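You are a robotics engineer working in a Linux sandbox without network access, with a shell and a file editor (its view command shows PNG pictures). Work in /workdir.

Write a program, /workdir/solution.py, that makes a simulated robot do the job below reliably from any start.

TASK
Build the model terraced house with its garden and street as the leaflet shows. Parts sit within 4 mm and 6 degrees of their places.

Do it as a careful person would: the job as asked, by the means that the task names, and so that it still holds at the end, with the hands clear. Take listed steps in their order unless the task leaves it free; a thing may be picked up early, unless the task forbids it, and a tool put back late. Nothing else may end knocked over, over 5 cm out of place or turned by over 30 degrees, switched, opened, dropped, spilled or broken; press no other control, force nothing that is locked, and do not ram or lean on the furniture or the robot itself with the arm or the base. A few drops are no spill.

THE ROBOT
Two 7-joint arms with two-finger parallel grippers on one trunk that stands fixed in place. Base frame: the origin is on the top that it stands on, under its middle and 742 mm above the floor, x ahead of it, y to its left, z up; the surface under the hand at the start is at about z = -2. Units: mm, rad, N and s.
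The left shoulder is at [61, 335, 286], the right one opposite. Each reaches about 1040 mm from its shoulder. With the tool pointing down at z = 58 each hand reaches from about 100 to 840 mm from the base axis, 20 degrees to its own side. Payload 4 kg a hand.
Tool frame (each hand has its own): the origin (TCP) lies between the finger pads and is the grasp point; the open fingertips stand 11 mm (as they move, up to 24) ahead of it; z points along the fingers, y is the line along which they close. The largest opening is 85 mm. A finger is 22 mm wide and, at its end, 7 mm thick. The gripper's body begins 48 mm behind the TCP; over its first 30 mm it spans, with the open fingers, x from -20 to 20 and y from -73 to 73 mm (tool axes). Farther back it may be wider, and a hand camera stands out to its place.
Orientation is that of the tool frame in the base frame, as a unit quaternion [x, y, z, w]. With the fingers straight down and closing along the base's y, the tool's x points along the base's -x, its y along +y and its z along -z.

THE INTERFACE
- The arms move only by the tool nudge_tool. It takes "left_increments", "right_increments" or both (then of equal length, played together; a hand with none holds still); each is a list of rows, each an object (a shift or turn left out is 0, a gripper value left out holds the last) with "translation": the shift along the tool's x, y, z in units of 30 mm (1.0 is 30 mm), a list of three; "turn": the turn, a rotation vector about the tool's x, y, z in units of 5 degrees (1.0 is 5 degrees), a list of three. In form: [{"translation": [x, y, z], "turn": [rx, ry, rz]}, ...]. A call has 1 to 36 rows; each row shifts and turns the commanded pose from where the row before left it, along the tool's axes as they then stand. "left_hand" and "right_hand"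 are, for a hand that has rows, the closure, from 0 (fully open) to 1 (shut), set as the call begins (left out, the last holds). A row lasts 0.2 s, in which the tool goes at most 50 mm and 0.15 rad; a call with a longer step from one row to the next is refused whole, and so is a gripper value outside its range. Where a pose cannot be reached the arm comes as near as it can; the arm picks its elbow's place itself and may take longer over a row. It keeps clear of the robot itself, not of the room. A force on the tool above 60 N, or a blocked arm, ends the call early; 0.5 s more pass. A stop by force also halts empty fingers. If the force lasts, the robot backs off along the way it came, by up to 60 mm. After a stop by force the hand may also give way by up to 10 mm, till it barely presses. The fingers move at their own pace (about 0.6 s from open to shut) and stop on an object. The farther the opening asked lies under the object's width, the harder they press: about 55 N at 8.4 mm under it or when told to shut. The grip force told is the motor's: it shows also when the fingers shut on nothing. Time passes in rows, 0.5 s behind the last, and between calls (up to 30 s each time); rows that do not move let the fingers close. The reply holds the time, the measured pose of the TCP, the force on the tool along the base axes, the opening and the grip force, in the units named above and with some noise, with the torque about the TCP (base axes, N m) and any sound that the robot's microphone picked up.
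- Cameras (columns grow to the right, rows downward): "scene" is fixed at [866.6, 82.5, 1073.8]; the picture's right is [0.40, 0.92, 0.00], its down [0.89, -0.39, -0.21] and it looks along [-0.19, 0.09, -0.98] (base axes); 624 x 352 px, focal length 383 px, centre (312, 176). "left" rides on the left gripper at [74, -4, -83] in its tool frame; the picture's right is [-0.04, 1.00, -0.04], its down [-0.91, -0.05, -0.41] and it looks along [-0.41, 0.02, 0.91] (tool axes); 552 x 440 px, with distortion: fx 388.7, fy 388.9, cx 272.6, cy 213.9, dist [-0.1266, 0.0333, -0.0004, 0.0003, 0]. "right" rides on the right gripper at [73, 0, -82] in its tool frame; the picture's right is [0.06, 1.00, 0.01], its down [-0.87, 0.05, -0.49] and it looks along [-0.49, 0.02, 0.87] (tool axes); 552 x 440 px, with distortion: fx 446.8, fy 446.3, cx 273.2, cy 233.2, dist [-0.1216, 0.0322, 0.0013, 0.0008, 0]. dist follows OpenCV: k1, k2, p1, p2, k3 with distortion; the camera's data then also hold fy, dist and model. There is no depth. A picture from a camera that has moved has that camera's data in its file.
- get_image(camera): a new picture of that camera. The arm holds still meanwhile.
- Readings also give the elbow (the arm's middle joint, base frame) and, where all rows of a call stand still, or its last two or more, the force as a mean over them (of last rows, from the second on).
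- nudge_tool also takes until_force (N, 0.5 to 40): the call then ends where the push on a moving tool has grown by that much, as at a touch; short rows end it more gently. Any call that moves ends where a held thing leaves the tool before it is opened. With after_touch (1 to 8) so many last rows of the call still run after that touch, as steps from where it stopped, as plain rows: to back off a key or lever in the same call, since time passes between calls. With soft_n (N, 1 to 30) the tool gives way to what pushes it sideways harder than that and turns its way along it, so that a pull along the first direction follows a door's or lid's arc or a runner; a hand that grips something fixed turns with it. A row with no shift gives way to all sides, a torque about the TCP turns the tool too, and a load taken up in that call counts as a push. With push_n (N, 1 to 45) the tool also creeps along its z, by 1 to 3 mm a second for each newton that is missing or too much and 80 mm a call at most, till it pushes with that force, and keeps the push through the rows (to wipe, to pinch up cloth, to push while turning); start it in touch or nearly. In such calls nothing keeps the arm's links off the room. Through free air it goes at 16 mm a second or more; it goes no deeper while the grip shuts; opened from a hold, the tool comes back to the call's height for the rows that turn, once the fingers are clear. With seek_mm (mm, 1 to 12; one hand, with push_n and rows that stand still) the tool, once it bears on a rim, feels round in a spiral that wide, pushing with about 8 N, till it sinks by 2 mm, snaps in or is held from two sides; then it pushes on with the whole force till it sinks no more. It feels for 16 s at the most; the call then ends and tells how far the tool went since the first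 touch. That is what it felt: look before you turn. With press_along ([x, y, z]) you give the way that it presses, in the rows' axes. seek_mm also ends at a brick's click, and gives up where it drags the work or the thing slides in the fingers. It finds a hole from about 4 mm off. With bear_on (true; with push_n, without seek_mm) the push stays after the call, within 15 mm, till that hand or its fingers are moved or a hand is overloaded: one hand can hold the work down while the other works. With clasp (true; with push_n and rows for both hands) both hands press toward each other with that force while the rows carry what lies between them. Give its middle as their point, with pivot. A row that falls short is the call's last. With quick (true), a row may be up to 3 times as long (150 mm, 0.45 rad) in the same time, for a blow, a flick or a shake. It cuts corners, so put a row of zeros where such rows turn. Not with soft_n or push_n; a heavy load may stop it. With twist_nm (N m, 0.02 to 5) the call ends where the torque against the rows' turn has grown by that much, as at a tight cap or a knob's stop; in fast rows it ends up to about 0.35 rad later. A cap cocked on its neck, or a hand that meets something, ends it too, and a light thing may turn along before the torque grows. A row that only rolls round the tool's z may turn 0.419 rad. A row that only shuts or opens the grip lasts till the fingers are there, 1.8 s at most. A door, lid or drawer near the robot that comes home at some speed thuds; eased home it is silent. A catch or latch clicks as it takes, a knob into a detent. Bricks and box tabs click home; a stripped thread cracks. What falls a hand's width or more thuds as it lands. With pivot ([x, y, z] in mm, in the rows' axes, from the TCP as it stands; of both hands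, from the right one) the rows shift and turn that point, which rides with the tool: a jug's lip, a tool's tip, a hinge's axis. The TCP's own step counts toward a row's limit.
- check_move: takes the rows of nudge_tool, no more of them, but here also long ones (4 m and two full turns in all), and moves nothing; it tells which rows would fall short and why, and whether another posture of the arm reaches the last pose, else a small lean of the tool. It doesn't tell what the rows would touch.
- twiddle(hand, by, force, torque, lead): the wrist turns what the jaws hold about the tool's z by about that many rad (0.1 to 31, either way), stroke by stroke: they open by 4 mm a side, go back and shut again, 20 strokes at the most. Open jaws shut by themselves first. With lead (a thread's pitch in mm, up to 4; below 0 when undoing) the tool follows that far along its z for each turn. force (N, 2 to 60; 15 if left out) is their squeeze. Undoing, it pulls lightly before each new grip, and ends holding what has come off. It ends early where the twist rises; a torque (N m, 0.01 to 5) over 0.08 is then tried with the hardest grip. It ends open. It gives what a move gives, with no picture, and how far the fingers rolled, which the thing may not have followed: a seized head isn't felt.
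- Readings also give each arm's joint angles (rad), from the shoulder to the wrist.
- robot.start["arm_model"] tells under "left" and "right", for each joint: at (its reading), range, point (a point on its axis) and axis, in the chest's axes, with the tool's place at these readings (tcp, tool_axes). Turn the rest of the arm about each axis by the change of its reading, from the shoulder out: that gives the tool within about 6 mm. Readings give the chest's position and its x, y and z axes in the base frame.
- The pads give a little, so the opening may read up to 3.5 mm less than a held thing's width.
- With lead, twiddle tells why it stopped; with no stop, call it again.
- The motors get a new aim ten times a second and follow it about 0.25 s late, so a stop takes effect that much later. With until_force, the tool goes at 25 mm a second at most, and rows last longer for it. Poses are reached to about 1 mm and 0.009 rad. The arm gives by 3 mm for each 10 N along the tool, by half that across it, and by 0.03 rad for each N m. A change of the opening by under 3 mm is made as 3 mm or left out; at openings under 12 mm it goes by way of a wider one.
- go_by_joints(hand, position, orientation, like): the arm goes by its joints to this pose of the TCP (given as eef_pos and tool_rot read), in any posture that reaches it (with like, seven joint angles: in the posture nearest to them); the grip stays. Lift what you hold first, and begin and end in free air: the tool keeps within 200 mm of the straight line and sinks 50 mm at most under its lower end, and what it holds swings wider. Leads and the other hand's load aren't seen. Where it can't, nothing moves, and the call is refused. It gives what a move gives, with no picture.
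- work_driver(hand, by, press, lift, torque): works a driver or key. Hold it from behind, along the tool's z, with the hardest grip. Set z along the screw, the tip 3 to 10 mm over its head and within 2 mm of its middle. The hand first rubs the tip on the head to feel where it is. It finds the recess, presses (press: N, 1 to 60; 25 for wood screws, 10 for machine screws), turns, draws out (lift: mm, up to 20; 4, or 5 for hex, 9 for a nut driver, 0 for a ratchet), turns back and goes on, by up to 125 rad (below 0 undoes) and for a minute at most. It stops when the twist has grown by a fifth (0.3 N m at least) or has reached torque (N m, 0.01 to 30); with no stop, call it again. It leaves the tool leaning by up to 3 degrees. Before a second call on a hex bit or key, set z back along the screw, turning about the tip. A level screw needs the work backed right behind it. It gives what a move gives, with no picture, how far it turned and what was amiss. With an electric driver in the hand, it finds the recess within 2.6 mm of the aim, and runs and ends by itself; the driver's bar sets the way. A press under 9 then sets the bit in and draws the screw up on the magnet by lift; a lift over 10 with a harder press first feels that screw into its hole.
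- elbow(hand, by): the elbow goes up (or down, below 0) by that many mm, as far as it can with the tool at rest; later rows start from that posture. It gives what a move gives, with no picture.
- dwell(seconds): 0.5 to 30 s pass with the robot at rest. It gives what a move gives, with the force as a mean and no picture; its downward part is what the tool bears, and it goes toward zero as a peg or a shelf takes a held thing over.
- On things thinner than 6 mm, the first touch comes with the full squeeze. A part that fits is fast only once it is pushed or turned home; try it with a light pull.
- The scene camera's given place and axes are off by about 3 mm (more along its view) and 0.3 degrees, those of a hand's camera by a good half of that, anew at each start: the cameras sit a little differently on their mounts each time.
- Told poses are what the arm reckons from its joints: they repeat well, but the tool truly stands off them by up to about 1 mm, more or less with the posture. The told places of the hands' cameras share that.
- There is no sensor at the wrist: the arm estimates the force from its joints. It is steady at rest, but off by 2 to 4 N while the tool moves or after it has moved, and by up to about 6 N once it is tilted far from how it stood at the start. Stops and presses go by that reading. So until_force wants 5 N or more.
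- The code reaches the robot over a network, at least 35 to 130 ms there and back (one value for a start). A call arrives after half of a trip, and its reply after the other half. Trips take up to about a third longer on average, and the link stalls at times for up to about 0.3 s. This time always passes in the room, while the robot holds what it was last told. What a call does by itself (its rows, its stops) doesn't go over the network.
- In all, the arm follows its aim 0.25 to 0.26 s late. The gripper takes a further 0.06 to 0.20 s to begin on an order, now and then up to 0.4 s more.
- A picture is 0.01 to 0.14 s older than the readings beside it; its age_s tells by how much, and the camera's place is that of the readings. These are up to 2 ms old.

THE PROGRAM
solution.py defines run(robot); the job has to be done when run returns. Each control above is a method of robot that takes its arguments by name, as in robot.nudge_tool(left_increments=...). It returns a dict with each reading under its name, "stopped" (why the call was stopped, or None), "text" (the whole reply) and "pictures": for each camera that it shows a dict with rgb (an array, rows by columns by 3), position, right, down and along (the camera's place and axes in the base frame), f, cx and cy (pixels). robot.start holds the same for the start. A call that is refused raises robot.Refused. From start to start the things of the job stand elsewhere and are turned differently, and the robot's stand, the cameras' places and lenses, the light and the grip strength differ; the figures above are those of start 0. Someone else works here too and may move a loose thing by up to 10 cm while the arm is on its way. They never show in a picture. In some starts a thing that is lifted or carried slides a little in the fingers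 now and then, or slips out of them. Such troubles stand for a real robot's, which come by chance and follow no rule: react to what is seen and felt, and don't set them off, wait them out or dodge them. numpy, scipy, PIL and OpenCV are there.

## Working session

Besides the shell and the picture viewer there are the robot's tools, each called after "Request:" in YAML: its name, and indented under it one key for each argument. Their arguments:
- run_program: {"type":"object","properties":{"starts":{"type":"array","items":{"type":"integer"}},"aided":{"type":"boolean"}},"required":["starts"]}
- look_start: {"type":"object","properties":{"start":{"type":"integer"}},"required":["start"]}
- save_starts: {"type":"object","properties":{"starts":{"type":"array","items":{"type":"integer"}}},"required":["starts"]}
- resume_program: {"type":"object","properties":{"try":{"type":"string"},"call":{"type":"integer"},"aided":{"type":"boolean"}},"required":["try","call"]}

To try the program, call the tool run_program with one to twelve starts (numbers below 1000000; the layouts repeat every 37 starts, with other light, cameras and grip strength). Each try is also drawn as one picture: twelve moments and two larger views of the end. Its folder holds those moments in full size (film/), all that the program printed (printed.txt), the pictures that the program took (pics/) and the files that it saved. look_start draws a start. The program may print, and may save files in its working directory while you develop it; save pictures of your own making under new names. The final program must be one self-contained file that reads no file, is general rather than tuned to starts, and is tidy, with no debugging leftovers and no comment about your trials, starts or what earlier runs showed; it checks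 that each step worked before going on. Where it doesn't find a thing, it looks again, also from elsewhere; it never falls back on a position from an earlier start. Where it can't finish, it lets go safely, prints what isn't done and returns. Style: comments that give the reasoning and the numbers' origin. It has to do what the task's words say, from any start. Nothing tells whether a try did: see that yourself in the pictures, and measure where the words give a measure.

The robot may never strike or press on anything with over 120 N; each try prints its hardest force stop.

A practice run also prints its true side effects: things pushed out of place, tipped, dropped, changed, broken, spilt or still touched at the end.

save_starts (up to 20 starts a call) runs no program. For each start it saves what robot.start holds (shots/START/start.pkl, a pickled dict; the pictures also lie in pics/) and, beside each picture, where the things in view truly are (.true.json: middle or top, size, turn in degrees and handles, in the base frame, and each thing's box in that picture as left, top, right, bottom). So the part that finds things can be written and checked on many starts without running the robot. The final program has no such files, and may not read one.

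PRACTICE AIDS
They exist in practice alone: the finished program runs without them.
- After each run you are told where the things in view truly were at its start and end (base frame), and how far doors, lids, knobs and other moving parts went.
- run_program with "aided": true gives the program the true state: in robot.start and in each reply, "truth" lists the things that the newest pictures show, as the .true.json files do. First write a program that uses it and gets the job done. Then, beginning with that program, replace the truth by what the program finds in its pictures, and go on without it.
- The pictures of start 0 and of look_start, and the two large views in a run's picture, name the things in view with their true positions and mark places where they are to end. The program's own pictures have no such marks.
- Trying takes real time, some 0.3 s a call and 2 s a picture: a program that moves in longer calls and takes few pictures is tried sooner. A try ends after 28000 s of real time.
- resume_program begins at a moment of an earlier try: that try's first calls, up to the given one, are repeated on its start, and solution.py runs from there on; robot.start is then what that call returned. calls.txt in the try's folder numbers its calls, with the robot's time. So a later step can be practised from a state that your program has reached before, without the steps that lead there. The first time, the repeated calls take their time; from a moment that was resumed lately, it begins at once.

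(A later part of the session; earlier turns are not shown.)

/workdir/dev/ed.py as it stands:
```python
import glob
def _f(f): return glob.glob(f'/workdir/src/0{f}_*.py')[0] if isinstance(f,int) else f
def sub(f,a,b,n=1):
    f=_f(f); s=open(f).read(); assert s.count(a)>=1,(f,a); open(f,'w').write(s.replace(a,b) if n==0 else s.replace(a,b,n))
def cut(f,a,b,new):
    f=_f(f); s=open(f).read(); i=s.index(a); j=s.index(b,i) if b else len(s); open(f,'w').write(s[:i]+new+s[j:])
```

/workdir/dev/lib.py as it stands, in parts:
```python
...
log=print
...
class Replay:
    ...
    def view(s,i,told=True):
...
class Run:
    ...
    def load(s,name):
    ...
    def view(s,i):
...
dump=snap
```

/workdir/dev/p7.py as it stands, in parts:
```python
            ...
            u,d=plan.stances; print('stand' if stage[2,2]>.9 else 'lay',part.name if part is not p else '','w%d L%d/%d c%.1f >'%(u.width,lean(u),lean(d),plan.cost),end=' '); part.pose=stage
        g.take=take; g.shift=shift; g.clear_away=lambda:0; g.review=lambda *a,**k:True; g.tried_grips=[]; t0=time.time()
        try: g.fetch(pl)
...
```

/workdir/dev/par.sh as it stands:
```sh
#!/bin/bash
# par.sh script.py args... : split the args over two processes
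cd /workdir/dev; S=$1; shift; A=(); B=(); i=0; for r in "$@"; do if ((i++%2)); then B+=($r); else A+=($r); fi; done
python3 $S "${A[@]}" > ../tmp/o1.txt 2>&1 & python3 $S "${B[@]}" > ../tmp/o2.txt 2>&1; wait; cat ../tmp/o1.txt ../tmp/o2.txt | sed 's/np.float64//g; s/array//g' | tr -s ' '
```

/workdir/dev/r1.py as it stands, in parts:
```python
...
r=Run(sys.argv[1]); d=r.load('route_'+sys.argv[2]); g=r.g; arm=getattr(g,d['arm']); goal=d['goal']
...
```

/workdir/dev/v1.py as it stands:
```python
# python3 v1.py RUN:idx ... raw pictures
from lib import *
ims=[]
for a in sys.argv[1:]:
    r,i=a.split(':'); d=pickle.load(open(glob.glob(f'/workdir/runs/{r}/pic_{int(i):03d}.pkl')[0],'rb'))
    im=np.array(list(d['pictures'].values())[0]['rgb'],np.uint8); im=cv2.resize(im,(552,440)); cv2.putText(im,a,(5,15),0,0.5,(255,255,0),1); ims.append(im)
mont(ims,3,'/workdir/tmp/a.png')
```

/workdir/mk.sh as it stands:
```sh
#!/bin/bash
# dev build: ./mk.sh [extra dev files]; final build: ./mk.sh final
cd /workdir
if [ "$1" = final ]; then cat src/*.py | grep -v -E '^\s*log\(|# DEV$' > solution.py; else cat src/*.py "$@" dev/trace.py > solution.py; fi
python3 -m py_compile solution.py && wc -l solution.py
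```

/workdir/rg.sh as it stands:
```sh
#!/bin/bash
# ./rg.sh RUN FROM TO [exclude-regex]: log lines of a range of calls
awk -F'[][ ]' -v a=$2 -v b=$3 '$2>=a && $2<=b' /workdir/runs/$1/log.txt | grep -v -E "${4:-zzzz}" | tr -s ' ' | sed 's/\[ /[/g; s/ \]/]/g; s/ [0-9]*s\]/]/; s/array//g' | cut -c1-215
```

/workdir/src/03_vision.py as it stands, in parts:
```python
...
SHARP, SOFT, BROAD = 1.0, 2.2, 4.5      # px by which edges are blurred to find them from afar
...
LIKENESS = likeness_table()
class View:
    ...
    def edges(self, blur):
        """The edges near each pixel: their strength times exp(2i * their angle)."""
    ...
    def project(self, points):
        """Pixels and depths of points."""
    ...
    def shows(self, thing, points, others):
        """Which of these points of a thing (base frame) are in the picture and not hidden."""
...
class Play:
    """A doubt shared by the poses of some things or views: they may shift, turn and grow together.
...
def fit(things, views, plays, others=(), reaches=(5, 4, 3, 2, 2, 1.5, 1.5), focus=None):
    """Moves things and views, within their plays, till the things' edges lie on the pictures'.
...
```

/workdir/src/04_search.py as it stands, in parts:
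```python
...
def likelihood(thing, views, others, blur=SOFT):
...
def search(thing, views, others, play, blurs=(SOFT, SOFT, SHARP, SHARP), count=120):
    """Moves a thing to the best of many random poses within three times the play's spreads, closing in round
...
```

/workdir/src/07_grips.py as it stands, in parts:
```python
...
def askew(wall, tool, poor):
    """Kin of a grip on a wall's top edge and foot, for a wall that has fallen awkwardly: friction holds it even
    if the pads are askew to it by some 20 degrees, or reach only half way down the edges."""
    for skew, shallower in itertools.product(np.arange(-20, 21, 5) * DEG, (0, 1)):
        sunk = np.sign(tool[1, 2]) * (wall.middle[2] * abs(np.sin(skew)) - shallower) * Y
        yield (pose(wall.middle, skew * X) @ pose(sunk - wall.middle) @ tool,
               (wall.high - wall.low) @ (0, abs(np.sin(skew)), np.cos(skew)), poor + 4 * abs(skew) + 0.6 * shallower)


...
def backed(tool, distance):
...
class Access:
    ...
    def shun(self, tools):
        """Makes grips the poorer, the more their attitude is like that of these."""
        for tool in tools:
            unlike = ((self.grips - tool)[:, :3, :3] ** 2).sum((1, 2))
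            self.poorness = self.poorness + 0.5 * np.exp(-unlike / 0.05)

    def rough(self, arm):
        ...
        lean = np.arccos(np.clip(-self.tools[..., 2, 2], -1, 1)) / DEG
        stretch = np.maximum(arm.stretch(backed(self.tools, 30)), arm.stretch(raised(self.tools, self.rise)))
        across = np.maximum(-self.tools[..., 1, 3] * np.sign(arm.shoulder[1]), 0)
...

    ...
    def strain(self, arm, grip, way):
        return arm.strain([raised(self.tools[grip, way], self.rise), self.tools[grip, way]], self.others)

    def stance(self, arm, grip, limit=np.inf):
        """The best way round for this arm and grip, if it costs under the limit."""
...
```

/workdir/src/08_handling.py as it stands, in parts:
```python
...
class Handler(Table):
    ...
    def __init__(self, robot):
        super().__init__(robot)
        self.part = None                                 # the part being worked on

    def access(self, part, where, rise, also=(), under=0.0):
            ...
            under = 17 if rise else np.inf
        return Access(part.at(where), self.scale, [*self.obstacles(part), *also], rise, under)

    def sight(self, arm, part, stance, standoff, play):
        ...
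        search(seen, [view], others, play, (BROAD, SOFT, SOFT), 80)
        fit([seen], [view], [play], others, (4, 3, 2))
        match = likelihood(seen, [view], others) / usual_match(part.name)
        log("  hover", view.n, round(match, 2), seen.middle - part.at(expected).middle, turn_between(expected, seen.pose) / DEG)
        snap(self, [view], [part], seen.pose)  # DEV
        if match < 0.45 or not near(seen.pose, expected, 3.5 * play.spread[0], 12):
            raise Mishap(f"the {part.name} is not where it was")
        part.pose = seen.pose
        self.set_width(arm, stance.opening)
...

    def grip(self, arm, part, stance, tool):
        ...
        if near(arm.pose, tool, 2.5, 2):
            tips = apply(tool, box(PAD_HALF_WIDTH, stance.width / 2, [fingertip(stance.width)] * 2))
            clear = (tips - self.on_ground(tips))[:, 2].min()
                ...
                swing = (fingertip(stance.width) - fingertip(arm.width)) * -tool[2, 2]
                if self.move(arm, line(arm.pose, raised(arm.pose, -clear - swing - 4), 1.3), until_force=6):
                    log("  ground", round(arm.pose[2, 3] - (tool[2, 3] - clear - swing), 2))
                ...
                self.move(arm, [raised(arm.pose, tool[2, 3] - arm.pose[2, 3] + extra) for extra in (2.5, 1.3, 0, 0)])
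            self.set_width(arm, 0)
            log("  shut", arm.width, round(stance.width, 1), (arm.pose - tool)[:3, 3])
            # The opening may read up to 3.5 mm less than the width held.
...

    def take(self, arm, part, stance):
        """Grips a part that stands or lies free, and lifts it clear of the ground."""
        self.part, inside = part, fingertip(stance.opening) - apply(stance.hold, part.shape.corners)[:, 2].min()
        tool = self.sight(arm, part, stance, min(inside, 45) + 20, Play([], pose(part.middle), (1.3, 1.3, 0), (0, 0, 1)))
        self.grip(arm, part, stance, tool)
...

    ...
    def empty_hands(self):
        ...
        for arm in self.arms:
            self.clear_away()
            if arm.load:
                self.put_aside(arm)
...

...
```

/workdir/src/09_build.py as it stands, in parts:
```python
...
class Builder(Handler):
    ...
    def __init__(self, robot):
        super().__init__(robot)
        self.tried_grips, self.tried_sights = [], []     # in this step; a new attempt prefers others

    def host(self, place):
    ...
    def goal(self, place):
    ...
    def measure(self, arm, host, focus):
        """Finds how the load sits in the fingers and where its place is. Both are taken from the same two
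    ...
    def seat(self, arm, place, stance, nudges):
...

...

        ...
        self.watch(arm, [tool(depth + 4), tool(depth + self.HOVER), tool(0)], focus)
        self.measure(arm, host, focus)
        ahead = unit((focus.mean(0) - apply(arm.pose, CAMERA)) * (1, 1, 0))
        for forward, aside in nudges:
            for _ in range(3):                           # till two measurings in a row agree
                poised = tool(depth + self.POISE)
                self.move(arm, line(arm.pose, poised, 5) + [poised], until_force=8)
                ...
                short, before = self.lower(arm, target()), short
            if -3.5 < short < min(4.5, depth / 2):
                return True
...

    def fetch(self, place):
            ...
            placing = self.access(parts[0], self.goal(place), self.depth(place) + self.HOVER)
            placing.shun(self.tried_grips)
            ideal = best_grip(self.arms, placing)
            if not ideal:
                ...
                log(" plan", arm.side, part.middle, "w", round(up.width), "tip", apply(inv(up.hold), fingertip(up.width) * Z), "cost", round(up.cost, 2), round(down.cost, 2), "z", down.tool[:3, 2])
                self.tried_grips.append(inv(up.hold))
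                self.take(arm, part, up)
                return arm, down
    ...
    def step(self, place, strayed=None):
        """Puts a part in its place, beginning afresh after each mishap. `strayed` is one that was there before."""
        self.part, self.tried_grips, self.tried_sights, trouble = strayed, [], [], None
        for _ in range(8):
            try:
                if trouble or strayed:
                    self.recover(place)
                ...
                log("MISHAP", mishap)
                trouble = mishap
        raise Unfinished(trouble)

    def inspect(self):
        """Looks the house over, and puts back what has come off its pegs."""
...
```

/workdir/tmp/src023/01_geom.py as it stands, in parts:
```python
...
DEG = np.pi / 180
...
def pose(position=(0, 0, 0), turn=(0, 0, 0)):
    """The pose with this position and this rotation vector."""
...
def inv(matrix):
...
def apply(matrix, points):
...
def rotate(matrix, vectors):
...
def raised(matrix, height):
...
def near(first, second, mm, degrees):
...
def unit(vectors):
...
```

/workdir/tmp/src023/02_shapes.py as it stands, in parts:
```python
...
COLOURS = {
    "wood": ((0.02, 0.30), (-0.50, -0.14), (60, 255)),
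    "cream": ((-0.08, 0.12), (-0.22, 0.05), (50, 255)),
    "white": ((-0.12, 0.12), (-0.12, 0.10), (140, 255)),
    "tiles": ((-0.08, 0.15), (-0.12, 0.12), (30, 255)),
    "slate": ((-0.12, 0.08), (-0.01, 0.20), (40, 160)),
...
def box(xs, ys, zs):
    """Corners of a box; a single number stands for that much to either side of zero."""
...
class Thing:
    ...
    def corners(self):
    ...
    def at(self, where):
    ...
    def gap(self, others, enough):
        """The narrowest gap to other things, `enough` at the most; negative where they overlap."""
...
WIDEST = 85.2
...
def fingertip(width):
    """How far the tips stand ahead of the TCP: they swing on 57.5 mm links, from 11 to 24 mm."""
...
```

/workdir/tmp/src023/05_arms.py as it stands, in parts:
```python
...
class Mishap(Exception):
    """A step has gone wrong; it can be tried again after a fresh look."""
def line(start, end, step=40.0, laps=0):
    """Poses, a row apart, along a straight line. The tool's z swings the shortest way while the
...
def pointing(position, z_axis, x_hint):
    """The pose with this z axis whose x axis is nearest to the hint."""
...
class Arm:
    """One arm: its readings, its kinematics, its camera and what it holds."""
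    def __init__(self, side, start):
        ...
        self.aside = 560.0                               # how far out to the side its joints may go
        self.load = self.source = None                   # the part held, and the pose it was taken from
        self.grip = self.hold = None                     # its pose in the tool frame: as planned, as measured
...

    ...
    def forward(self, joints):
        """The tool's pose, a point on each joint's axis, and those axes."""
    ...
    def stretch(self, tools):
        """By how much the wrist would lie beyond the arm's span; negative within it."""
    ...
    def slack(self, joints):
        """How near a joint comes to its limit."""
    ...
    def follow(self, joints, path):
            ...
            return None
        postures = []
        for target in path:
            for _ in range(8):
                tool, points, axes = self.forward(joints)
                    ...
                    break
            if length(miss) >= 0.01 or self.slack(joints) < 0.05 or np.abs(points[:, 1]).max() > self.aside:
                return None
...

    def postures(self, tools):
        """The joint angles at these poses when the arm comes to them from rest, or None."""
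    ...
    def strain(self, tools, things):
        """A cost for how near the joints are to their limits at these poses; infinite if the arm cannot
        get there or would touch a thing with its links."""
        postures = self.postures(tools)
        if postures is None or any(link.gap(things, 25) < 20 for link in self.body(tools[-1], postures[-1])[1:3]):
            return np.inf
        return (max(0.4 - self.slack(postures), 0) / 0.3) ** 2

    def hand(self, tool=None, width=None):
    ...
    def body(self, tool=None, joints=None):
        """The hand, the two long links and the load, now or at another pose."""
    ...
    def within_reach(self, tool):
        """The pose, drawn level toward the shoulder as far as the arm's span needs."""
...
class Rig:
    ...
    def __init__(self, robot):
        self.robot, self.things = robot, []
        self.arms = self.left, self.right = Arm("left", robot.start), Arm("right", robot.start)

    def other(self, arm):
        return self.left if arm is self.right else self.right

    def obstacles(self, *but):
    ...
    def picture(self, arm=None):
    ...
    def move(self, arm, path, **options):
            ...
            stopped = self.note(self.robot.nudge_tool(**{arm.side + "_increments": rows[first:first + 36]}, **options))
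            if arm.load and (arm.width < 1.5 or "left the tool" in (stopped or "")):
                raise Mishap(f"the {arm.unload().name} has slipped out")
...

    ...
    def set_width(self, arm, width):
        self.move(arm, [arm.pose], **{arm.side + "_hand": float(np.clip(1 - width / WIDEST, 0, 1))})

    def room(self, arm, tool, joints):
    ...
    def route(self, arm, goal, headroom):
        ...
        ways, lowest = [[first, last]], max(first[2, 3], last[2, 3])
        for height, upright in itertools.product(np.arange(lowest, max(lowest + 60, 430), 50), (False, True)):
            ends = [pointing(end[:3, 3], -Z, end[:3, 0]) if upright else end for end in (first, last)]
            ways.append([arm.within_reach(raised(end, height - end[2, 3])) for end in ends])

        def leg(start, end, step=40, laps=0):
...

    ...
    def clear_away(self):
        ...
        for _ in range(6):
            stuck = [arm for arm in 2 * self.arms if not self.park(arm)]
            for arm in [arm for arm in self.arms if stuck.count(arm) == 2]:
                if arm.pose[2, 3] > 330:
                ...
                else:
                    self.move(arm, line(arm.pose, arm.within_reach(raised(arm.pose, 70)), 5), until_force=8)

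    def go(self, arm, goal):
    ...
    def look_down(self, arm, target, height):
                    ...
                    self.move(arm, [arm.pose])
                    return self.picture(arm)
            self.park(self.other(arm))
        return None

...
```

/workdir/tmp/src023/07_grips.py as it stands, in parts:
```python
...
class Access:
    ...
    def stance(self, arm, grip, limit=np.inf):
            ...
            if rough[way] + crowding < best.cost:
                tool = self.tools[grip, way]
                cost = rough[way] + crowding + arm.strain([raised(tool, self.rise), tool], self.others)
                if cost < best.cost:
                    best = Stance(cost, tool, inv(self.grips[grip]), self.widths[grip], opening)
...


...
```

```bash
cd /workdir/dev; cat r1.py; cat > r2.py <<'EOF'
from lib import *
for x in sys.argv[1:]:
    run,c=x.split(':'); r=Run(run); d=r.load('route_'+c); g=r.g; a=getattr(g,d['arm']); goal=d['goal']
    arr=a.postures([goal]); print(x,a.side,'load',a.load and a.load.name,'w',a.width,'at',a.pose[:3,3].round(),'slack',round(a.slack(a.joints),2),'goal',goal[:3,3].round(),goal[:3,2],'stretch',round(a.stretch(goal)),'arr',arr is not None and arr[0], arr is not None and round(g.room(a,goal,arr[0]),1))
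    if arr is not None:
        print('   gaps',[(p.name,t.name,round(p.gap([t],14),1)) for p in a.body(goal,arr[0]) for t in g.obstacles() if p.gap([t],14)<14],'outs',[o is not None and (o-t)[:3,3].round() for t,j in ((a.pose,a.joints),(goal,arr[0])) for h in (0,150) for o in [g.way_out(a,t,j,h)]], 'route',[g.route(a,goal,h) is not None for h in (0,150)])
EOF
python3 r2.py 024_start118:{1283,1713} 024_start121:{838,916} | sed 's/array//g; s/np.float64//g' | tr -s ' '; awk '$1>=905 && $1<=917' ../runs/024_start121/moves.txt | sed -E 's/F \[[^]]*\]//' | cut -c1-170
```

```text
from lib import *
r=Run(sys.argv[1]); d=r.load('route_'+sys.argv[2]); g=r.g; arm=getattr(g,d['arm']); goal=d['goal']
print('from',arm.pose[:3,3],arm.pose[:3,2],arm.joints,'to',goal[:3,3],goal[:3,2],'w',arm.width,arm.load and arm.load.name)
ar=arm.postures([goal]); print('arrival',ar, ar is not None and g.room(arm,goal,ar[0]))
for p in arm.body(goal,ar[0]): print(p.name,[(t.name,round(p.gap([t],14),1)) for t in g.obstacles() if p.gap([t],14)<14])
for h in (0,150):
    a,b=g.way_out(arm,arm.pose,arm.joints,h),g.way_out(arm,goal,ar[0],h); print(h,a is not None and a[:3,3],b is not None and b[:3,3],bool(g.route(arm,goal,h)))
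print(arm.limits, g.other(arm).pose[:3,3])
f=arm.follow
def fol(j,path):
    p=f(j,path)
    if p is None and len(path)>25:
        k=next(k for k in range(1,len(path)+1) if f(j,path[:k]) is None); print('fail',k,len(path),f(j,path[:k-1])[-1] if k>1 else j)
    return p
arm.follow=fol; g.route(arm,goal,0)
024_start118:1283 left load None w 85.2 at [476. 458. 332.] slack 0.63 goal [404. 286. 69.] [ 0.33 -0.07 -0.94] stretch -474 arr False False
024_start118:1713 right load None w 85.2 at [ 477. -458. 331.] slack 0.63 goal [369. 286. 53.] [ 0.78 -0.05 -0.63] stretch -82 arr [ 1.29 1.23 -0.4 1.05 1.36 1.34 0.95] -32.4
 gaps [] outs [([0., 0., 0.]), ([0., 0., 0.]), False, False] route [False, False]
024_start121:838 left load None w 85.2 at [477. 458. 331.] slack 0.63 goal [441. 299. 45.] [ 0.52 -0.71 -0.48] stretch -421 arr [-0.56 1.04 0.19 2.35 -1.64 1.24 -2.89] 14.0
 gaps [] outs [([0., 0., 0.]), ([0., 0., 0.]), ([0., 0., 0.]), ([0., 0., 0.])] route [False, False]
024_start121:916 left load None w 85.2 at [521. 272. 151.] slack -0.01 goal [483. 269. 68.] [-0.17 -0.01 -0.98] stretch -231 arr [ 0.04 0.71 -0.12 1.71 0.06 0.9 -0.23] 14.0
 gaps [] outs [([0., 0., 0.]), ([0., 0., 0.]), ([0., 0., 0.]), ([0., 0., 0.])] route [False, False]
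905 1501.2 nudge l 5 {} [480.2, 269.2, 47.8]  w 65.5 32.0 q [-0.17  1.35 -0.72  0.91  0.41  1.9   2.68]  
906 1504.2 nudge l 12 {'until_force': 6} [479.9, 269.0, 30.5]  w 65.5 31.6 q [-0.17  1.38 -0.71  0.9   0.41  1.87  2.68]  
907 1506.2 nudge l 7 {'until_force': 6} [480.2, 268.8, 27.8]  w 65.5 32.0 q [-0.17  1.38 -0.71  0.9   0.41  1.87  2.69] stopped in row 7 (left hand): the force on the too
908 1507.5 nudge l 1 {'left_hand': 0.04513145539906105} [480.2, 268.8, 27.8]  w 81.2 0.0 q [-0.17  1.38 -0.71  0.9   0.41  1.87  2.69]  
909 1509.1 nudge l 5 {} [513.8, 270.3, 57.1]  w 81.2 0.0 q [-0.11  1.41 -0.7   0.67  0.42  2.04  2.74]  
910 1511.9 nudge l 14 {'until_force': 8} [515.8, 270.9, 103.6]  w 81.2 0.0 q [-0.01  1.26 -0.24  0.69  0.06  2.05  2.92]  
911 1514.0 nudge l 14 {'until_force': 8} [517.9, 271.8, 125.4]  w 81.2 0.0 q [-0.01  1.21 -0.24  0.71  0.05  2.05  2.92]  
912 1515.2 nudge l 14 {'until_force': 8} [518.8, 272.2, 132.6]  w 81.2 0.1 q [-0.01  1.2  -0.24  0.71  0.06  2.06  2.92]  
913 1516.5 nudge l 14 {'until_force': 8} [519.2, 272.1, 138.7]  w 81.2 0.0 q [-0.02  1.18 -0.24  0.72  0.05  2.05  2.91]  
914 1517.7 nudge l 14 {'until_force': 8} [519.8, 271.8, 144.4]  w 81.2 0.1 q [-0.02  1.17 -0.25  0.73  0.05  2.05  2.91]  
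915 1518.9 nudge l 14 {'until_force': 8} [520.5, 272.4, 150.7]  w 81.2 0.0 q [-0.02  1.16 -0.25  0.73  0.05  2.05  2.91]  
916 1526.3 nudge l 1 {'left_hand': 0.0} [520.6, 272.4, 150.7]  w 85.2 0.1 q [-0.02  1.16 -0.25  0.73  0.05  2.05  2.91]  
917 1528.2 nudge l 14 {'until_force': 8} [521.5, 271.9, 156.4]  w 85.2 0.1 q [-0.02  1.14 -0.25  0.73  0.05  2.05  2.91]  
```

```bash
cd /workdir; ./rg.sh 024_start122 209 560 "measure|review|watch|off " | cut -c1-150 | head -60;  awk '($1>=221 && $1<=224) || ($1>=283 && $1<=292)' runs/024_start122/moves.txt | sed -E 's/q \[[^]]*\]//' | cut -c1-190
```

```text
[209] == yard wall
[213] plan right [654.86 -160.78 31.25] w 4 tip [0. 0. 43.62] cost 0.0 0.1 z [0. 0. -1.]
[218] hover 50 1.07 [-0.39 0.03 0.] [0. 0. -0.03]
[221] shut 3.9 3.9 [-0.77 0.14 -0.74]
[223] MISHAP the yard wall has slipped out
[248] house 51 0.55 [0.91 0.69 0.29]
[274] find long wall (([625.71, -167.94, 8.28]), ([0. , 0.98, 0.21]), 1.01)
[274] walls [([0. , 62.24, -54.91])]
[274] == yard wall
[278] handover right 4.21 1.48 [36.24 14.55 33.08] [1.77 0. 70.65] [-0.26 -0.68 -0.68]
[283] hover 63 1.14 [-0.52 -0.8 0.] [0. 0. 0.01]
[286] ground 1.23
[288] shut 0.4 63.7 [4.23 -0.25 10.07]
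[290] MISHAP the fingers did not get a proper hold of the yard wall
[315] house 64 0.21 [5.95 0.77 -0.01]
[341] find long wall (([539.73, -130. , 30.21]), ([0., 0., 1.]), 0.87)
[341] find long wall (([642.38, -162.97, 9.26]), ([-0.05, 0.99, 0.15]), 0.99)
[341] find pot (([722.6 , -127.19, 8.56]), ([0., 0., 1.]), 1.06)
[341] walls [([7.43, -11.75, 18.12]), ([0. , 53.71, -52.25])]
[341] == yard wall
[345] handover right 4.22 1.46 [36.24 13.44 32.98] [1.77 0. 70.65] [-0.26 -0.67 -0.69]
[350] hover 76 1.1 [-0.36 -0.94 0.] [0. 0. -0.19]
[353] ground 0.73
[355] shut 63.6 63.7 [0.45 0.31 -0.15]
[364] hover 77 0.94 [-0.53 -2.64 1.3] [3.91 0.26 1.14]
[367] shut 3.9 3.9 [-0.31 -0.31 -0.13]
[391] lower 131.5 left 0.7 [-0.7 4.3 5.5] [0.5 -1.1]
[395] in place yard wall 82 1.04 [1.12 -0.12 0.09]
[400] == path
[426] find bay roof (([789.88, 359.26, 4.95]), ([-0., 0., 1.]), 1.08)
[426] walls []
[430] plan left [752.47 441.56 4.33] w 25 tip [0. 8.3 2.06] cost 0.08 0.36 z [0.01 -0.09 -1.]
[435] hover 91 0.66 [1.8 -0.83 0.] [0. 0. 1.43]
[438] ground 1.36
[440] shut 25.7 25.4 [0.03 -0.09 -0.04]
[461] lower 15.6 left 8.3 [-0.7 0.5 0.5] [0.3 0.1]
[474] lower 14.6 left 8.6 [-1.8 -0.8 0.9] [0.6 -0.1]
[489] lower 15.2 left 8.5 [1.1 -0.2 2.1] [0.2 -0.1]
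[501] lower 15.6 left 8.2 [0.3 0.3 0.] [-0.7 -0.2]
[524] lower 14.2 left 5.4 [0.8 0.4 0.3] [0.4 -0.1]
[525] lower 5.4 left 5.4 [0. -0.8 0.4] [0.3 0.1]
[538] lower 15.1 left 7.9 [0.2 -0.7 -1.3] [0.3 0.]
[547] lower 14.9 left 3.9 [-0.3 -0.9 1.3] [0.5 -0.7]
[548] lower 3.9 left 3.9 [0. 0.1 -0.3] [0.2 0.1]
[552] in place path 136 0.51 [-0.76 -1.8 2.27]
[557] == bay window
221 369.1 nudge r 1 {'right_hand': 1.0} [653.7, -160.6, 66.7] F [0.4, -1.0, 1.1] w 3.9 90.3   
222 371.1 nudge r 7 {} [654.2, -160.6, 97.1] F [-0.8, -1.5, -0.6] w 3.9 89.5   
223 372.6 nudge r 4 {} [654.6, -160.4, 111.8] F [-0.9, -0.5, -0.3] w 0.0 68.9  stopped in row 4 (right hand): the held thing left the tool; the commanded pose is now the measured one 
224 373.6 nudge r 1 {} [654.6, -160.5, 111.5] F [-0.9, -0.5, -0.3] w 0.0 68.5   
284 459.2 nudge r 1 {'right_hand': 0.06438238124220685} [627.5, -204.7, 46.6] F [-1.3, -1.4, 0.5] w 80.3 0.1   
285 461.6 nudge r 9 {'until_force': 8} [624.1, -204.5, 22.2] F [-1.4, 0.7, -0.2] w 80.3 0.1   
286 464.1 nudge r 9 {'until_force': 6} [624.1, -204.7, 17.7] F [-0.7, -0.7, -0.1] w 80.3 0.7  stopped in row 9 (right hand): the force on the tool changed by as much as was asked; the comman
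287 465.5 nudge r 4 {} [623.3, -205.0, 23.2] F [0.4, 0.4, -0.7] w 80.3 0.0   
288 467.3 nudge r 1 {'right_hand': 1.0} [628.0, -205.2, 33.4] F [-0.9, -1.3, 6.4] w 0.4 10.5  stopped in row 1 (right hand): the held thing left the tool; the commanded pose is now the measu
289 469.2 nudge r 1 {'right_hand': 0.06438238124220685} [626.9, -205.3, 33.9] F [-0.3, -0.8, -1.9] w 80.3 0.1   
290 470.8 nudge r 5 {} [631.5, -205.6, 74.4] F [-0.7, -2.2, -1.0] w 80.3 0.0   
291 471.7 nudge r 1 {} [631.6, -205.6, 73.6] F [-0.8, -2.1, -1.0] w 80.3 0.1   
292 474.5 nudge r 11 {} [476.7, -456.1, 332.7] F [-0.2, -0.2, -0.6] w 80.3 0.1   
```

```bash
cd /workdir/dev; cat > tr.py <<'EOF'
# python3 tr.py RUN [regex]: true moves of things between pictures (aided runs)
import sys,glob,pickle,re,numpy as np
last={}
for f in sorted(glob.glob(f'/workdir/runs/{sys.argv[1]}/pic_*.pkl')):
    d=pickle.load(open(f,'rb'))
    for t in d['truth'] or []:
        n=t.get('name'); 
        if not re.search(sys.argv[2],n): continue
        m=np.array(t.get('middle',t.get('top'))); k=(n,tuple(t.get('size',[0]))[:0]); tt=[v for a,v in t.items() if 'turn' in a]
        L=last.setdefault(k,[])
        if not any(np.abs(m-o).max()<=2 for o in L): print(f[-7:-4],d['call'],n,m,tt); L.append(m)
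EOF
python3 tr.py 024_start122 'plot|slate|path|plain' | head -60
```

```text
000 3 model house plot None []
000 3 plain brick wall None []Traceback (most recent call last):
  File "/workdir/dev/tr.py", line 11, in <module>
    if not any(np.abs(m-o).max()<=2 for o in L): print(f[-7:-4],d['call'],n,m,tt); L.append(m)
           ~~~^^^^^^^^^^^^^^^^^^^^^^^^^^^^^^^^^
  File "/workdir/dev/tr.py", line 11, in <genexpr>
    if not any(np.abs(m-o).max()<=2 for o in L): print(f[-7:-4],d['call'],n,m,tt); L.append(m)
                      ~^~
TypeError: unsupported operand type(s) for -: 'NoneType' and 'NoneType'
```

```bash
cd /workdir/dev; python3 -c "
import pickle; print(pickle.load(open('/workdir/runs/024_start122/pic_050.pkl','rb'))['truth'][0])"
```

```text
{'name': 'model house plot', 'centre': [540.0, 93.0, 70.0], 'size': [235.0, 215.0, 140.0], 'yaw': -172.0, 'tilt': 0, 'foot_top_z': [0.0, 140.0]}
```

```bash
cd /workdir/dev; sed -i "s/m=np.array(t.get('middle',t.get('top')));/m=np.array(t['centre']);/; s/tt=\[v for a,v in t.items() if 'turn' in a\]/tt=t.get('yaw'),t.get('tilt')/" tr.py; python3 tr.py 024_start122 'plot|slate|path|plain' | head -60
```

```text
000 3 model house plot [540.  93.  70.] (-172.0, 0)
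000 3 plain brick wall [ 601. -276.   32.] (-91.0, 0)
000 3 plain brick wall [ 655. -288.   32.] (-95.0, 0)
000 3 plain brick wall [ 463. -265.   32.] (-93.0, 0)
000 3 plain brick wall [ 495. -266.   32.] (-82.0, 0)
000 3 slate roof [491. 334.  43.] (130.0, 0)
000 3 tiled path [752. 442.   5.] (-7.0, 0)
023 106 plain brick wall [478.  45. 190.] (-82.0, 0)
025 109 plain brick wall [477.  49. 178.] (-82.0, 0)
027 112 plain brick wall [477.  44. 177.] (-82.0, 0)
031 125 plain brick wall [478.  44.  44.] (-82.0, 0)
035 151 plain brick wall [614.  62. 191.] (97.0, 0)
037 154 plain brick wall [613.  63. 174.] (98.0, 0)
039 162 plain brick wall [614.  64.  44.] (98.0, 0)
064 297 model house plot [552.  93.  70.] (-171.0, 0)
064 297 plain brick wall [626.  66.  44.] (99.0, 0)
064 297 plain brick wall [490.  43.  44.] (-81.0, 0)
064 297 plain brick wall [ 457. -263.   14.] (-91.0, 90)
064 297 plain brick wall [ 497. -266.   14.] (-92.0, 68)
064 297 slate roof [497. 333.  43.] (132.0, 0)
064 297 tiled path [755. 448.   5.] (-6.0, 0)
092 448 plain brick wall [625.  63.  44.] (99.0, 0)
092 448 tiled path [580. 127.  46.] (-171.0, 0)
094 451 model house plot [553.  87.  70.] (-172.0, 0)
094 451 plain brick wall [626.  59.  44.] (98.0, 0)
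094 451 plain brick wall [491.  39.  44.] (-82.0, 0)
094 451 tiled path [580. 123.  32.] (-171.0, 0)
096 454 plain brick wall [627.  56.  44.] (98.0, 0)
098 457 model house plot [555.  82.  70.] (-173.0, 0)
098 457 plain brick wall [627.  53.  44.] (97.0, 0)
098 457 plain brick wall [491.  35.  44.] (-83.0, 0)
098 457 tiled path [582. 118.  33.] (-172.0, 0)
100 464 model house plot [556.  78.  70.] (-174.0, 0)
100 464 plain brick wall [628.  48.  44.] (97.0, 0)
100 464 plain brick wall [492.  32.  44.] (-84.0, 0)
100 464 tiled path [584. 114.  33.] (-173.0, 0)
102 467 plain brick wall [629.  45.  44.] (96.0, 0)
102 467 tiled path [585. 111.  32.] (-174.0, 0)
104 470 model house plot [557.  72.  70.] (-175.0, 0)
104 470 plain brick wall [629.  40.  44.] (96.0, 0)
104 470 plain brick wall [492.  27.  44.] (-85.0, 0)
104 470 tiled path [585. 107.  32.] (-174.0, 0)
106 477 model house plot [558.  69.  70.] (-175.0, 0)
106 477 plain brick wall [630.  36.  44.] (95.0, 0)
106 477 plain brick wall [493.  24.  44.] (-85.0, 0)
106 477 tiled path [587. 103.  32.] (-175.0, 0)
108 480 model house plot [559.  66.  70.] (-176.0, 0)
108 480 plain brick wall [630.  33.  44.] (95.0, 0)
108 480 tiled path [588. 100.  32.] (-175.0, 0)
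110 483 model house plot [559.  61.  70.] (-176.0, 0)
110 483 plain brick wall [630.  27.  44.] (94.0, 0)
110 483 plain brick wall [493.  18.  44.] (-86.0, 0)
110 483 tiled path [589.  95.  33.] (-176.0, 0)
112 492 model house plot [560.  57.  70.] (-177.0, 0)
112 492 plain brick wall [630.  22.  44.] (93.0, 0)
112 492 plain brick wall [493.  14.  44.] (-87.0, 0)
112 492 tiled path [590.  92.  33.] (-176.0, 0)
114 495 model house plot [560.  53.  70.] (-177.0, 0)
114 495 plain brick wall [630.  18.  44.] (93.0, 0)
114 495 plain brick wall [493.  11.  44.] (-87.0, 0)
```

```bash
cd /workdir/dev && cat > /tmp/e.py <<'EOF'
from ed import *
# 1 follow
sub(5,'''        postures = []
        for target in path:
''','''        # An arm that has ended up beyond these margins may stay as far beyond them on its way out.
        slack, aside = min(0.05, self.slack(joints) - 0.02), max(self.aside, np.abs(self.forward(joints)[1][:, 1]).max() + 5)
        postures = []
        for target in path:
''')
sub(5,"self.slack(joints) < 0.05 or np.abs(points[:, 1]).max() > self.aside:","self.slack(joints) < slack or np.abs(points[:, 1]).max() > aside:")
# 2 strain
sub(5,'''        return (max(0.4 - self.slack(postures), 0) / 0.3) ** 2
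''','''        slack = self.slack(postures)
        return (max(0.4 - slack, 0) / 0.3) ** 2 + (max(0.2 - slack, 0) / 0.08) ** 2
''')
sub(5,'''        if postures is None or any(link.gap(things, 25) < 20 for link in self.body(tools[-1], postures[-1])[1:3]):
            return np.inf
''','''        if postures is None:
            return np.inf
        links = self.body(tools[-1], postures[-1])[1:3]
        if any(link.gap(things, 25) < 20 for link in links) or any(
                piece.gap(self.partner, 40) < 35 for piece in self.body(tools[0], postures[0])[:3]):
            return np.inf
''')
sub(5,'''get there or would touch a thing with its links."""''','''get there, or would touch the other arm, or a thing with its links."""''')
sub(5,'''        self.load = self.source = None  ''','''        self.partner = []                                # the other arm's hand and links when it is at rest
        self.asked = WIDEST                              # the opening that the fingers drive to
        self.load = self.source = None  ''')
sub(5,'''Arm("right", robot.start)
''','''Arm("right", robot.start)
        for arm in self.arms:
            self.other(arm).partner = arm.body(arm.home, arm.rest)
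''')
sub(7,'''        return arm.strain([raised(self.tools[grip, way], self.rise), self.tools[grip, way]], self.others)
''','''        tool = self.tools[grip, way]
        return arm.strain([backed(tool, 50), raised(tool, self.rise), tool], self.others)
''')
sub(7,"arm.stretch(backed(self.tools, 30))","arm.stretch(backed(self.tools, 50))")
# 3 route
sub(5,'''        for height, upright in itertools.product(np.arange(lowest, max(lowest + 60, 430), 50), (False, True)):
            ends = [pointing(end[:3, 3], -Z, end[:3, 0]) if upright else end for end in (first, last)]
            ways.append([arm.within_reach(raised(end, height - end[2, 3])) for end in ends])
''','''        heights = [*np.arange(lowest, max(lowest + 60, 430), 50), *np.arange(lowest - 60, 100, -60)]
        for height, upright in itertools.product(heights, (False, True)):
            ends = [pointing(end[:3, 3], -Z, end[:3, 0]) if upright else end for end in (first, last)]
            ways.append([arm.within_reach(raised(end, max(height - end[2, 3], 0))) for end in ends])
''')
# 4
sub(5,'''                    self.move(arm, line(arm.pose, arm.within_reach(raised(arm.pose, 70)), 5), until_force=8)
''','''                    higher = pointing(arm.pose[:3, 3] + 70 * Z, 2 * arm.pose[:3, 2] - Z, arm.pose[:3, 0])
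                    self.move(arm, line(arm.pose, arm.within_reach(higher), 5), until_force=8)
''')
# 5
sub(5,'''                    return self.picture(arm)
            self.park(self.other(arm))
''','''                    return self.picture(arm)
            self.clear_away()
''')
sub(5,'''        self.park(arm)
        return [view for view in views if view]''','''        self.clear_away()
        return [view for view in views if view] or [self.picture()]''')
sub(6,'''            self.park(arm)
        return [view for view in views if view]''','''            self.clear_away()
        return [view for view in views if view] or [self.picture()]''')
# 6 shun
sub(7,'''        """Makes grips the poorer, the more their attitude is like that of these."""
        for tool in tools:
            unlike = ((self.grips - tool)[:, :3, :3] ** 2).sum((1, 2))
            self.poorness = self.poorness + 0.5 * np.exp(-unlike / 0.05)
''','''        """Makes grips the poorer, the more their attitude is like that of these; the later ones count more."""
        for count, tool in enumerate(tools, 1):
            unlike = ((self.grips - tool)[:, :3, :3] ** 2).sum((1, 2))
            self.poorness = self.poorness + 0.5 * count * np.exp(-unlike / (0.05 * count))
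        return self
''')
sub(8,"also], rise, under)\n","also], rise, under).shun(self.failed_grips)\n")
sub(8,'''        self.part = None                                 # the part being worked on
''','''        self.part = self.last_grip = None                # the part being worked on, and the grip chosen for it
        self.failed_grips = []                           # in this step; a new attempt prefers others
''')
sub(8,'''        self.part, inside = part, fingertip(stance.opening) - apply(stance.hold, part.shape.corners)[:, 2].min()
''','''        self.part, self.last_grip = part, inv(stance.hold)
        inside = fingertip(stance.opening) - apply(stance.hold, part.shape.corners)[:, 2].min()
''')
sub(9,'''        self.tried_grips, self.tried_sights = [], []     # in this step; a new attempt prefers others
''','''        self.tried_sights = []                           # in this step; a new attempt prefers others
''')
sub(9,'''            placing.shun(self.tried_grips)
''','')
sub(9,'''                self.tried_grips.append(inv(up.hold))
''','')
sub(9,'''        self.part, self.tried_grips, self.tried_sights, trouble = strayed, [], [], None
        for _ in range(8):
            try:
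''','''        self.part, self.failed_grips, self.tried_sights, trouble = strayed, [], [], None
        for _ in range(8):
            self.last_grip = None
            try:
''')
sub(9,'''                trouble = mishap
''','''                trouble = mishap
                if self.last_grip is not None:
                    self.failed_grips.append(self.last_grip)
''')
# 8 grip
sub(5,'''        self.move(arm, [arm.pose], **{arm.side + "_hand": float(np.clip(1 - width / WIDEST, 0, 1))})
''','''        arm.asked = float(np.clip(width, 0, WIDEST))
        self.move(arm, [arm.pose], **{arm.side + "_hand": 1 - arm.asked / WIDEST})
''')
sub(5,"(arm.width < 1.5 or","(arm.width < arm.asked + 1.5 or")
cut(8,'''            tips = apply(tool, box(''','''                if self.move(arm, line(arm.pose, raised(arm.pose, -clear''','''            tips = arm.hand(tool, stance.width).corners
            clear = (tips - self.on_ground(tips))[:, 2].min()
            if clear < 2:
                # A flat part leaves no height to spare, so the ground is felt for. The tips swing down as they shut.
                swing = arm.hand(tool).corners[:, 2].min() - tips[:, 2].min()
''')
sub(8,'''            self.set_width(arm, 0)
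''','''            # This gives the full squeeze; fingers that miss the part stop before they drag anything along.
            self.set_width(arm, stance.width - 10)
''')
# 9 sight
sub(8,'''        fit([seen], [view], [play], others, (4, 3, 2))
        match = likelihood(seen, [view], others) / usual_match(part.name)
''','''        fit([seen], [view], [play], others, (4, 3, 2))
        match = likelihood(seen, [view], others) / usual_match(part.name)
        # A part that has been nudged along its edges still matches fairly well where it was, but better elsewhere.
        rival = part.at(expected)
        nudged = search(rival, [view], others, Play([], pose(rival.middle), (4, 4, 0), (0, 0, 2)), (BROAD, SOFT, SOFT), 200)
        nudged = nudged / usual_match(part.name) > match + 0.15 and not near(rival.pose, seen.pose, 3, 12)
''')
sub(8,"        if match < 0.45 or not near(","        if match < 0.45 or nudged or not near(")
sub(8,'''log("  hover", view.n, round(match, 2),''','''log("  hover", view.n, round(match, 2), "NUDGED" * int(nudged),''')
# 7 seat
sub(9,'''        self.measure(arm, host, focus)
        ahead =''','''        self.measure(arm, host, focus)
        # A part that has slid, or was gripped off its mark, brings the hand nearer to the house than planned.
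        if any(arm.hand(tool(height)).gap(self.obstacles(), 0) < -0.5 for height in np.linspace(3, depth + self.POISE, 6)):
            raise Mishap(f"the {part.name} sits so in the fingers that the hand has no room")
        ahead =''')
EOF
PYTHONPATH=. python3 /tmp/e.py && cd .. && ./mk.sh; grep -h " lower" runs/02[34]_*/log.txt | grep -v "^\[5[0-9][0-9] \|^\[4[6-9][0-9] " | sed -E 's/.*left ([-0-9.]+).*/\1/' | sort -n | awk '{a[NR]=$1} END{print NR, a[1],a[2],a[3],a[int(NR/2)]; for(i=NR-14;i<=NR;i++) printf "%s ",a[i]}'; cd dev; sed -i 's/g.tried_grips=\[\]/g.failed_grips=[]/' p7.py p3.py; echo; python3 p4.py 024_start122:752 2>&1 | tail; cat p5.py
```

```text
2237 solution.py
286 -2.5 -1.8 -1.5 0.6
1.5 1.5 1.6 1.6 3.0 3.0 30.7 60.0 60.5 119.1 120.3 120.3 120.7 120.8 123.9 
Traceback (most recent call last):
  File "/workdir/dev/p4.py", line 9, in <module>
    run,c=a.split(':'); r=Run(run); r.load('step_'+c); g=r.g; place=[p for p in LEAFLET if p not in g.built.values()][0]
                                    ~~~~~~^^^^^^^^^^^
  File "/workdir/dev/lib.py", line 87, in load
    s.d=pickle.load(open(f'{s.dir}/{name}.pkl','rb')); restore(s.g,s.d); return s.d
                    ~~~~^^^^^^^^^^^^^^^^^^^^^^^^^^^^
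FileNotFoundError: [Errno 2] No such file or directory: '/workdir/runs/024_start122/step_752.pkl'
import lib
from lib import *
for a in sys.argv[1:]:
    run,c=a.split(':'); r=Run(run); r.load('step_'+c); g=r.g; place=[p for p in LEAFLET if p not in g.built.values()][0]
    part=[p for p in g.loose() if p.name==place.name][0]; A=g.access(part,part.pose,30); pl=best_grip(g.arms,A)
    print(a,part.middle,part.pose[2,:3],'gap',round(part.gap(g.obstacles(part),5),1),'grips',len(A.grips),'rough',[int(np.isfinite(A.rough(m)).sum()) for m in g.arms],'pick',pl and round(pl.cost,2),'stages',len(list(g.stages(part,np.eye(4)))),len(list(g.stages(part,pose(-part.pose[:3,3])@part.pose))))
    why=Counter()
    for k,w in zip(*np.nonzero(np.isfinite(np.minimum(*[A.rough(m) for m in g.arms])))):
        shut=Thing('hand',hand_shape(round(A.widths[k]+1)),A.tools[k,w])
        b=tuple(sorted({o.name for o in A.others if shut.gap([o],1)<0.7}))+(('self',) if shut.gap([part],0)<-0.3 else ())
        why[b or ('ok' if np.isfinite(A.crowding(k,w)[0]) else 'way in')]+=1
    print('   ',why.most_common(8))
```

```bash
cd /workdir/dev; python3 - <<'EOF'
from ed import *
sub(9,"if -3.5 < short < min(4.5, depth / 2):","if abs(short) < 3.3:")
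EOF
sed -i 's/^    part=\[p for p in g.loose() if p.name==place.name\]\[0\];/    part=[p for p in g.loose() if p.name==place.name][int(i)];/; s/run,c=a.split(.:.)/run,c,i=(a+":0").split(":")[:3]/' p5.py; cd ..; ./mk.sh; cd dev; ./par.sh p5.py 024_start122:806:0 024_start122:806:1; python3 v1.py 024_start122:184 024_start122:186
```

```text
2237 solution.py
024_start122:806:0 [ 456.23 -263.03 12.87] [0. 1. 0.] gap -1.0 grips 8084 rough [1168, 2582] pick None stages 15 43
 [(('plain wall',), 1310), (('mat', 'plain wall'), 770), (('mat',), 132), (('plain wall', 'plot', 'window wall'), 90), (('mat', 'plain wall', 'window wall'), 78), (('mat', 'plain wall', 'plot', 'window wall'), 72), (('plain wall', 'window wall'), 52), (('plain wall', 'plot'), 24)]
024_start122:806:1 [ 497.67 -265.66 13.44] [0. 0.92 0.38] gap -1.6 grips 8084 rough [798, 3436] pick None stages 15 35
 [(('mat', 'table'), 838), (('mat', 'plain wall', 'table'), 650), (('mat',), 632), (('mat', 'plain wall'), 514), (('mat', 'plain wall', 'table', 'window wall'), 366), (('mat', 'table', 'window wall'), 190), (('mat', 'window wall'), 36), (('mat', 'plain wall', 'window wall'), 34)]
```

View /workdir/tmp/a.png

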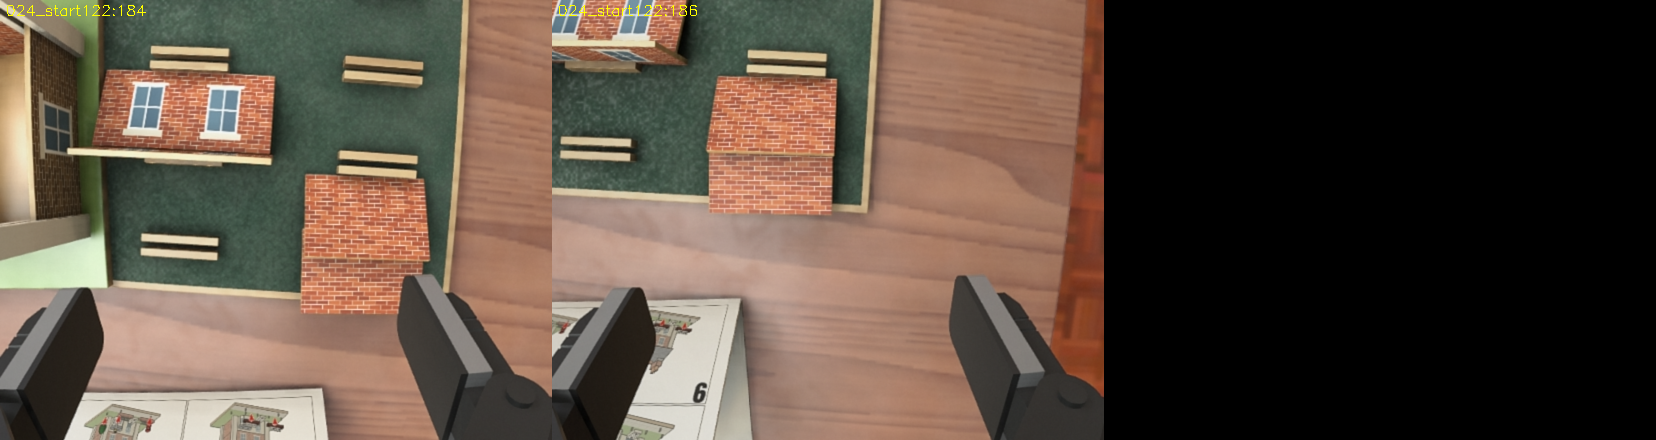

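```bash
cd /workdir/dev; python3 - <<'EOF'
from ed import *
sub(7,"np.arange(-20, 21, 5) * DEG, (0, 1)):","np.arange(-20, 21, 5) * DEG, (0, 1, 2.2)):")
sub(7,"0.6 * shallower)","0.6 * shallower ** 2)")
sub(7,"or reach only half way down the edges.","or reach only part way down the edges.")
EOF
cd ..; ./mk.sh; cd dev; python3 p4.py 024_start122:806 | tr -s ' '
cat > c1.py <<'EOF'
# colour statistics of parts at their found poses in the survey views
from lib import *
out=[]
for run in sys.argv[1:]:
    r=Run(run); g=r.g; st=sorted(glob.glob(r.dir+'/step_*'),key=lambda f:int(f.split('_')[-1][:-4]))
    if not st: continue
    try: V=[r.view(i) for i in range(3,21)]; r.load(st[0].split('/')[-1][:-4])
    except Exception as e: print(run,e); continue
    for v in V:
        sm=cv2.GaussianBlur(v.rgb,(0,0),0.8)
        for t in g.loose()+[g.plot,g.mat]:
            P=apply(t.pose,t.shape.spots); N=rotate(t.pose,t.shape.spot_normals); a=(N*unit(v.eye-P)).sum(1); ok=a>0.05
            ok[ok]=v.shows(t,P[ok],g.obstacles(t))
            if ok.sum()<20: continue
            u,w=v.project(P[ok])[0].round().astype(int).T
            for c in np.unique(t.shape.spot_colours[ok]):
                m=t.shape.spot_colours[ok]==c; out.append((run,v.camera,t.name,list(COLOURS)[c],sm[w[m],u[m]],a[ok][m]))
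pickle.dump(out,open(f'/workdir/tmp/col_{sys.argv[1]}.pkl','wb'))
EOF
rm -f ../tmp/col_*; ./par.sh c1.py $(ls ../runs | grep -E "^(019|022|023|024|014|018)_" | grep -v 112) | cut -c1-100
cat > c2.py <<'EOF'
from lib import *
D=sum([pickle.load(open(f,'rb')) for f in glob.glob('/workdir/tmp/col_*')],[]); G={}
for run,cam,n,c,rgb,a in D: G.setdefault((n,c),{}).setdefault((run,cam),[]).append((rgb,a))
for (n,c),d in G.items():
    R=[]
    for k,l in d.items():
        rgb=np.vstack([x for x,_ in l]); a=np.concatenate([x for _,x in l])
        if a.sum()<30: continue
        L=np.log(rgb+10.); T=np.c_[L[:,0]-L[:,1],L[:,2]-L[:,1],np.exp(L.mean(1))-10]; i=np.random.default_rng(0).choice(len(a),500,p=a/a.sum())
        R.append([LIKENESS[list(COLOURS).index(c),rgb//4@np.array([4096,64,1])]@a/a.sum(),*np.median(T[i],0)])
    if R:
        R=np.array(R); print(f'{n[:10]:10s} {c:5s} n{len(R)} like {R[:,0].min():.2f} {np.median(R[:,0]):.2f} rg {R[:,1].min():.2f} {R[:,1].max():.2f} bg {R[:,2].min():.2f} {R[:,2].max():.2f} v {R[:,3].min():.0f} {R[:,3].max():.0f}')
EOF
python3 c2.py
```

```text
2237 solution.py
024_start122:806 plain wall
 Mishap('no hand can bring the plain wall to its place') 11
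yard wall  wood  n25 like 0.75 0.94 rg 0.00 0.16 bg -0.33 -0.16 v 157 228
yard wall  glass n25 like 0.82 0.93 rg -0.18 0.04 bg -0.08 0.02 v 71 152
yard wall  stock n25 like 0.88 0.96 rg 0.10 0.24 bg -0.37 -0.15 v 57 118
window wal wood  n26 like 0.66 0.94 rg 0.01 0.24 bg -0.36 -0.15 v 94 223
window wal glass n25 like 0.74 0.84 rg -0.13 0.05 bg -0.08 0.05 v 83 130
window wal brick n25 like 0.76 0.89 rg 0.32 0.55 bg -0.42 -0.09 v 68 112
door wall  wood  n26 like 0.73 0.94 rg 0.02 0.22 bg -0.39 -0.21 v 65 205
plain wall wood  n25 like 0.74 0.94 rg 0.00 0.19 bg -0.36 -0.14 v 164 227
plain wall brick n25 like 0.89 0.96 rg 0.37 0.59 bg -0.47 -0.09 v 65 109
mat        wood  n25 like 0.79 0.91 rg 0.03 0.23 bg -0.37 -0.19 v 117 177
mat        felt  n50 like 0.91 0.98 rg -0.34 -0.14 bg -0.26 -0.07 v 63 96
plot       wood  n50 like 0.55 0.91 rg -0.01 0.32 bg -0.55 -0.10 v 122 246
plot       cream n47 like 0.41 0.92 rg -0.05 0.12 bg -0.32 -0.07 v 100 214
plot       lawn  n50 like 0.69 0.98 rg -0.33 -0.00 bg -0.79 -0.13 v 111 237
bay roof   slate n30 like 0.77 0.94 rg -0.16 0.04 bg -0.01 0.14 v 99 160
door wall  cream n21 like 0.72 0.98 rg -0.05 0.10 bg -0.24 -0.11 v 71 219
door wall  glass n15 like 0.75 0.94 rg -0.35 -0.04 bg -0.11 0.09 v 36 95
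pot        clay  n48 like 0.64 0.95 rg 0.23 0.53 bg -0.56 -0.19 v 77 155
plot       white n50 like 0.87 1.00 rg -0.11 0.07 bg -0.14 0.02 v 157 255
railing    black n35 like 0.15 0.36 rg 0.06 0.46 bg -0.23 0.04 v 43 78
railing    brick n40 like 0.77 0.95 rg 0.37 0.64 bg -0.42 -0.01 v 40 94
roof       slate n25 like 0.77 0.96 rg -0.16 0.00 bg 0.01 0.17 v 89 140
roof       brick n25 like 0.30 0.61 rg 0.05 0.57 bg -0.48 -0.06 v 39 65
roof       clay  n25 like 0.90 0.95 rg 0.29 0.54 bg -0.52 -0.18 v 96 181
tree       bark  n16 like 0.30 0.44 rg -0.05 0.15 bg -0.48 -0.20 v 23 54
tree       leaf  n25 like 0.90 0.99 rg -0.64 -0.42 bg -0.83 -0.41 v 58 101
lamp       black n25 like 0.59 0.79 rg -0.11 0.05 bg -0.15 0.00 v 35 55
roof       wood  n3 like 0.79 0.81 rg 0.11 0.22 bg -0.35 -0.16 v 107 117
roof       tiles n9 like 0.95 0.98 rg -0.07 0.03 bg -0.06 0.05 v 135 170
bay window cream n35 like 0.84 0.98 rg -0.09 0.09 bg -0.23 -0.01 v 109 251
pillar box red   n25 like 0.42 0.81 rg 0.72 1.17 bg -0.71 0.27 v 64 122
stack      brick n25 like 0.93 0.97 rg 0.43 0.70 bg -0.43 0.01 v 79 155
path       cream n25 like 0.60 0.99 rg -0.04 0.15 bg -0.23 -0.05 v 105 153
path       tiles n25 like 0.96 0.99 rg -0.05 0.05 bg -0.05 0.05 v 150 199
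bay window glass n23 like 0.71 0.97 rg -0.14 0.01 bg -0.08 0.08 v 69 126
```

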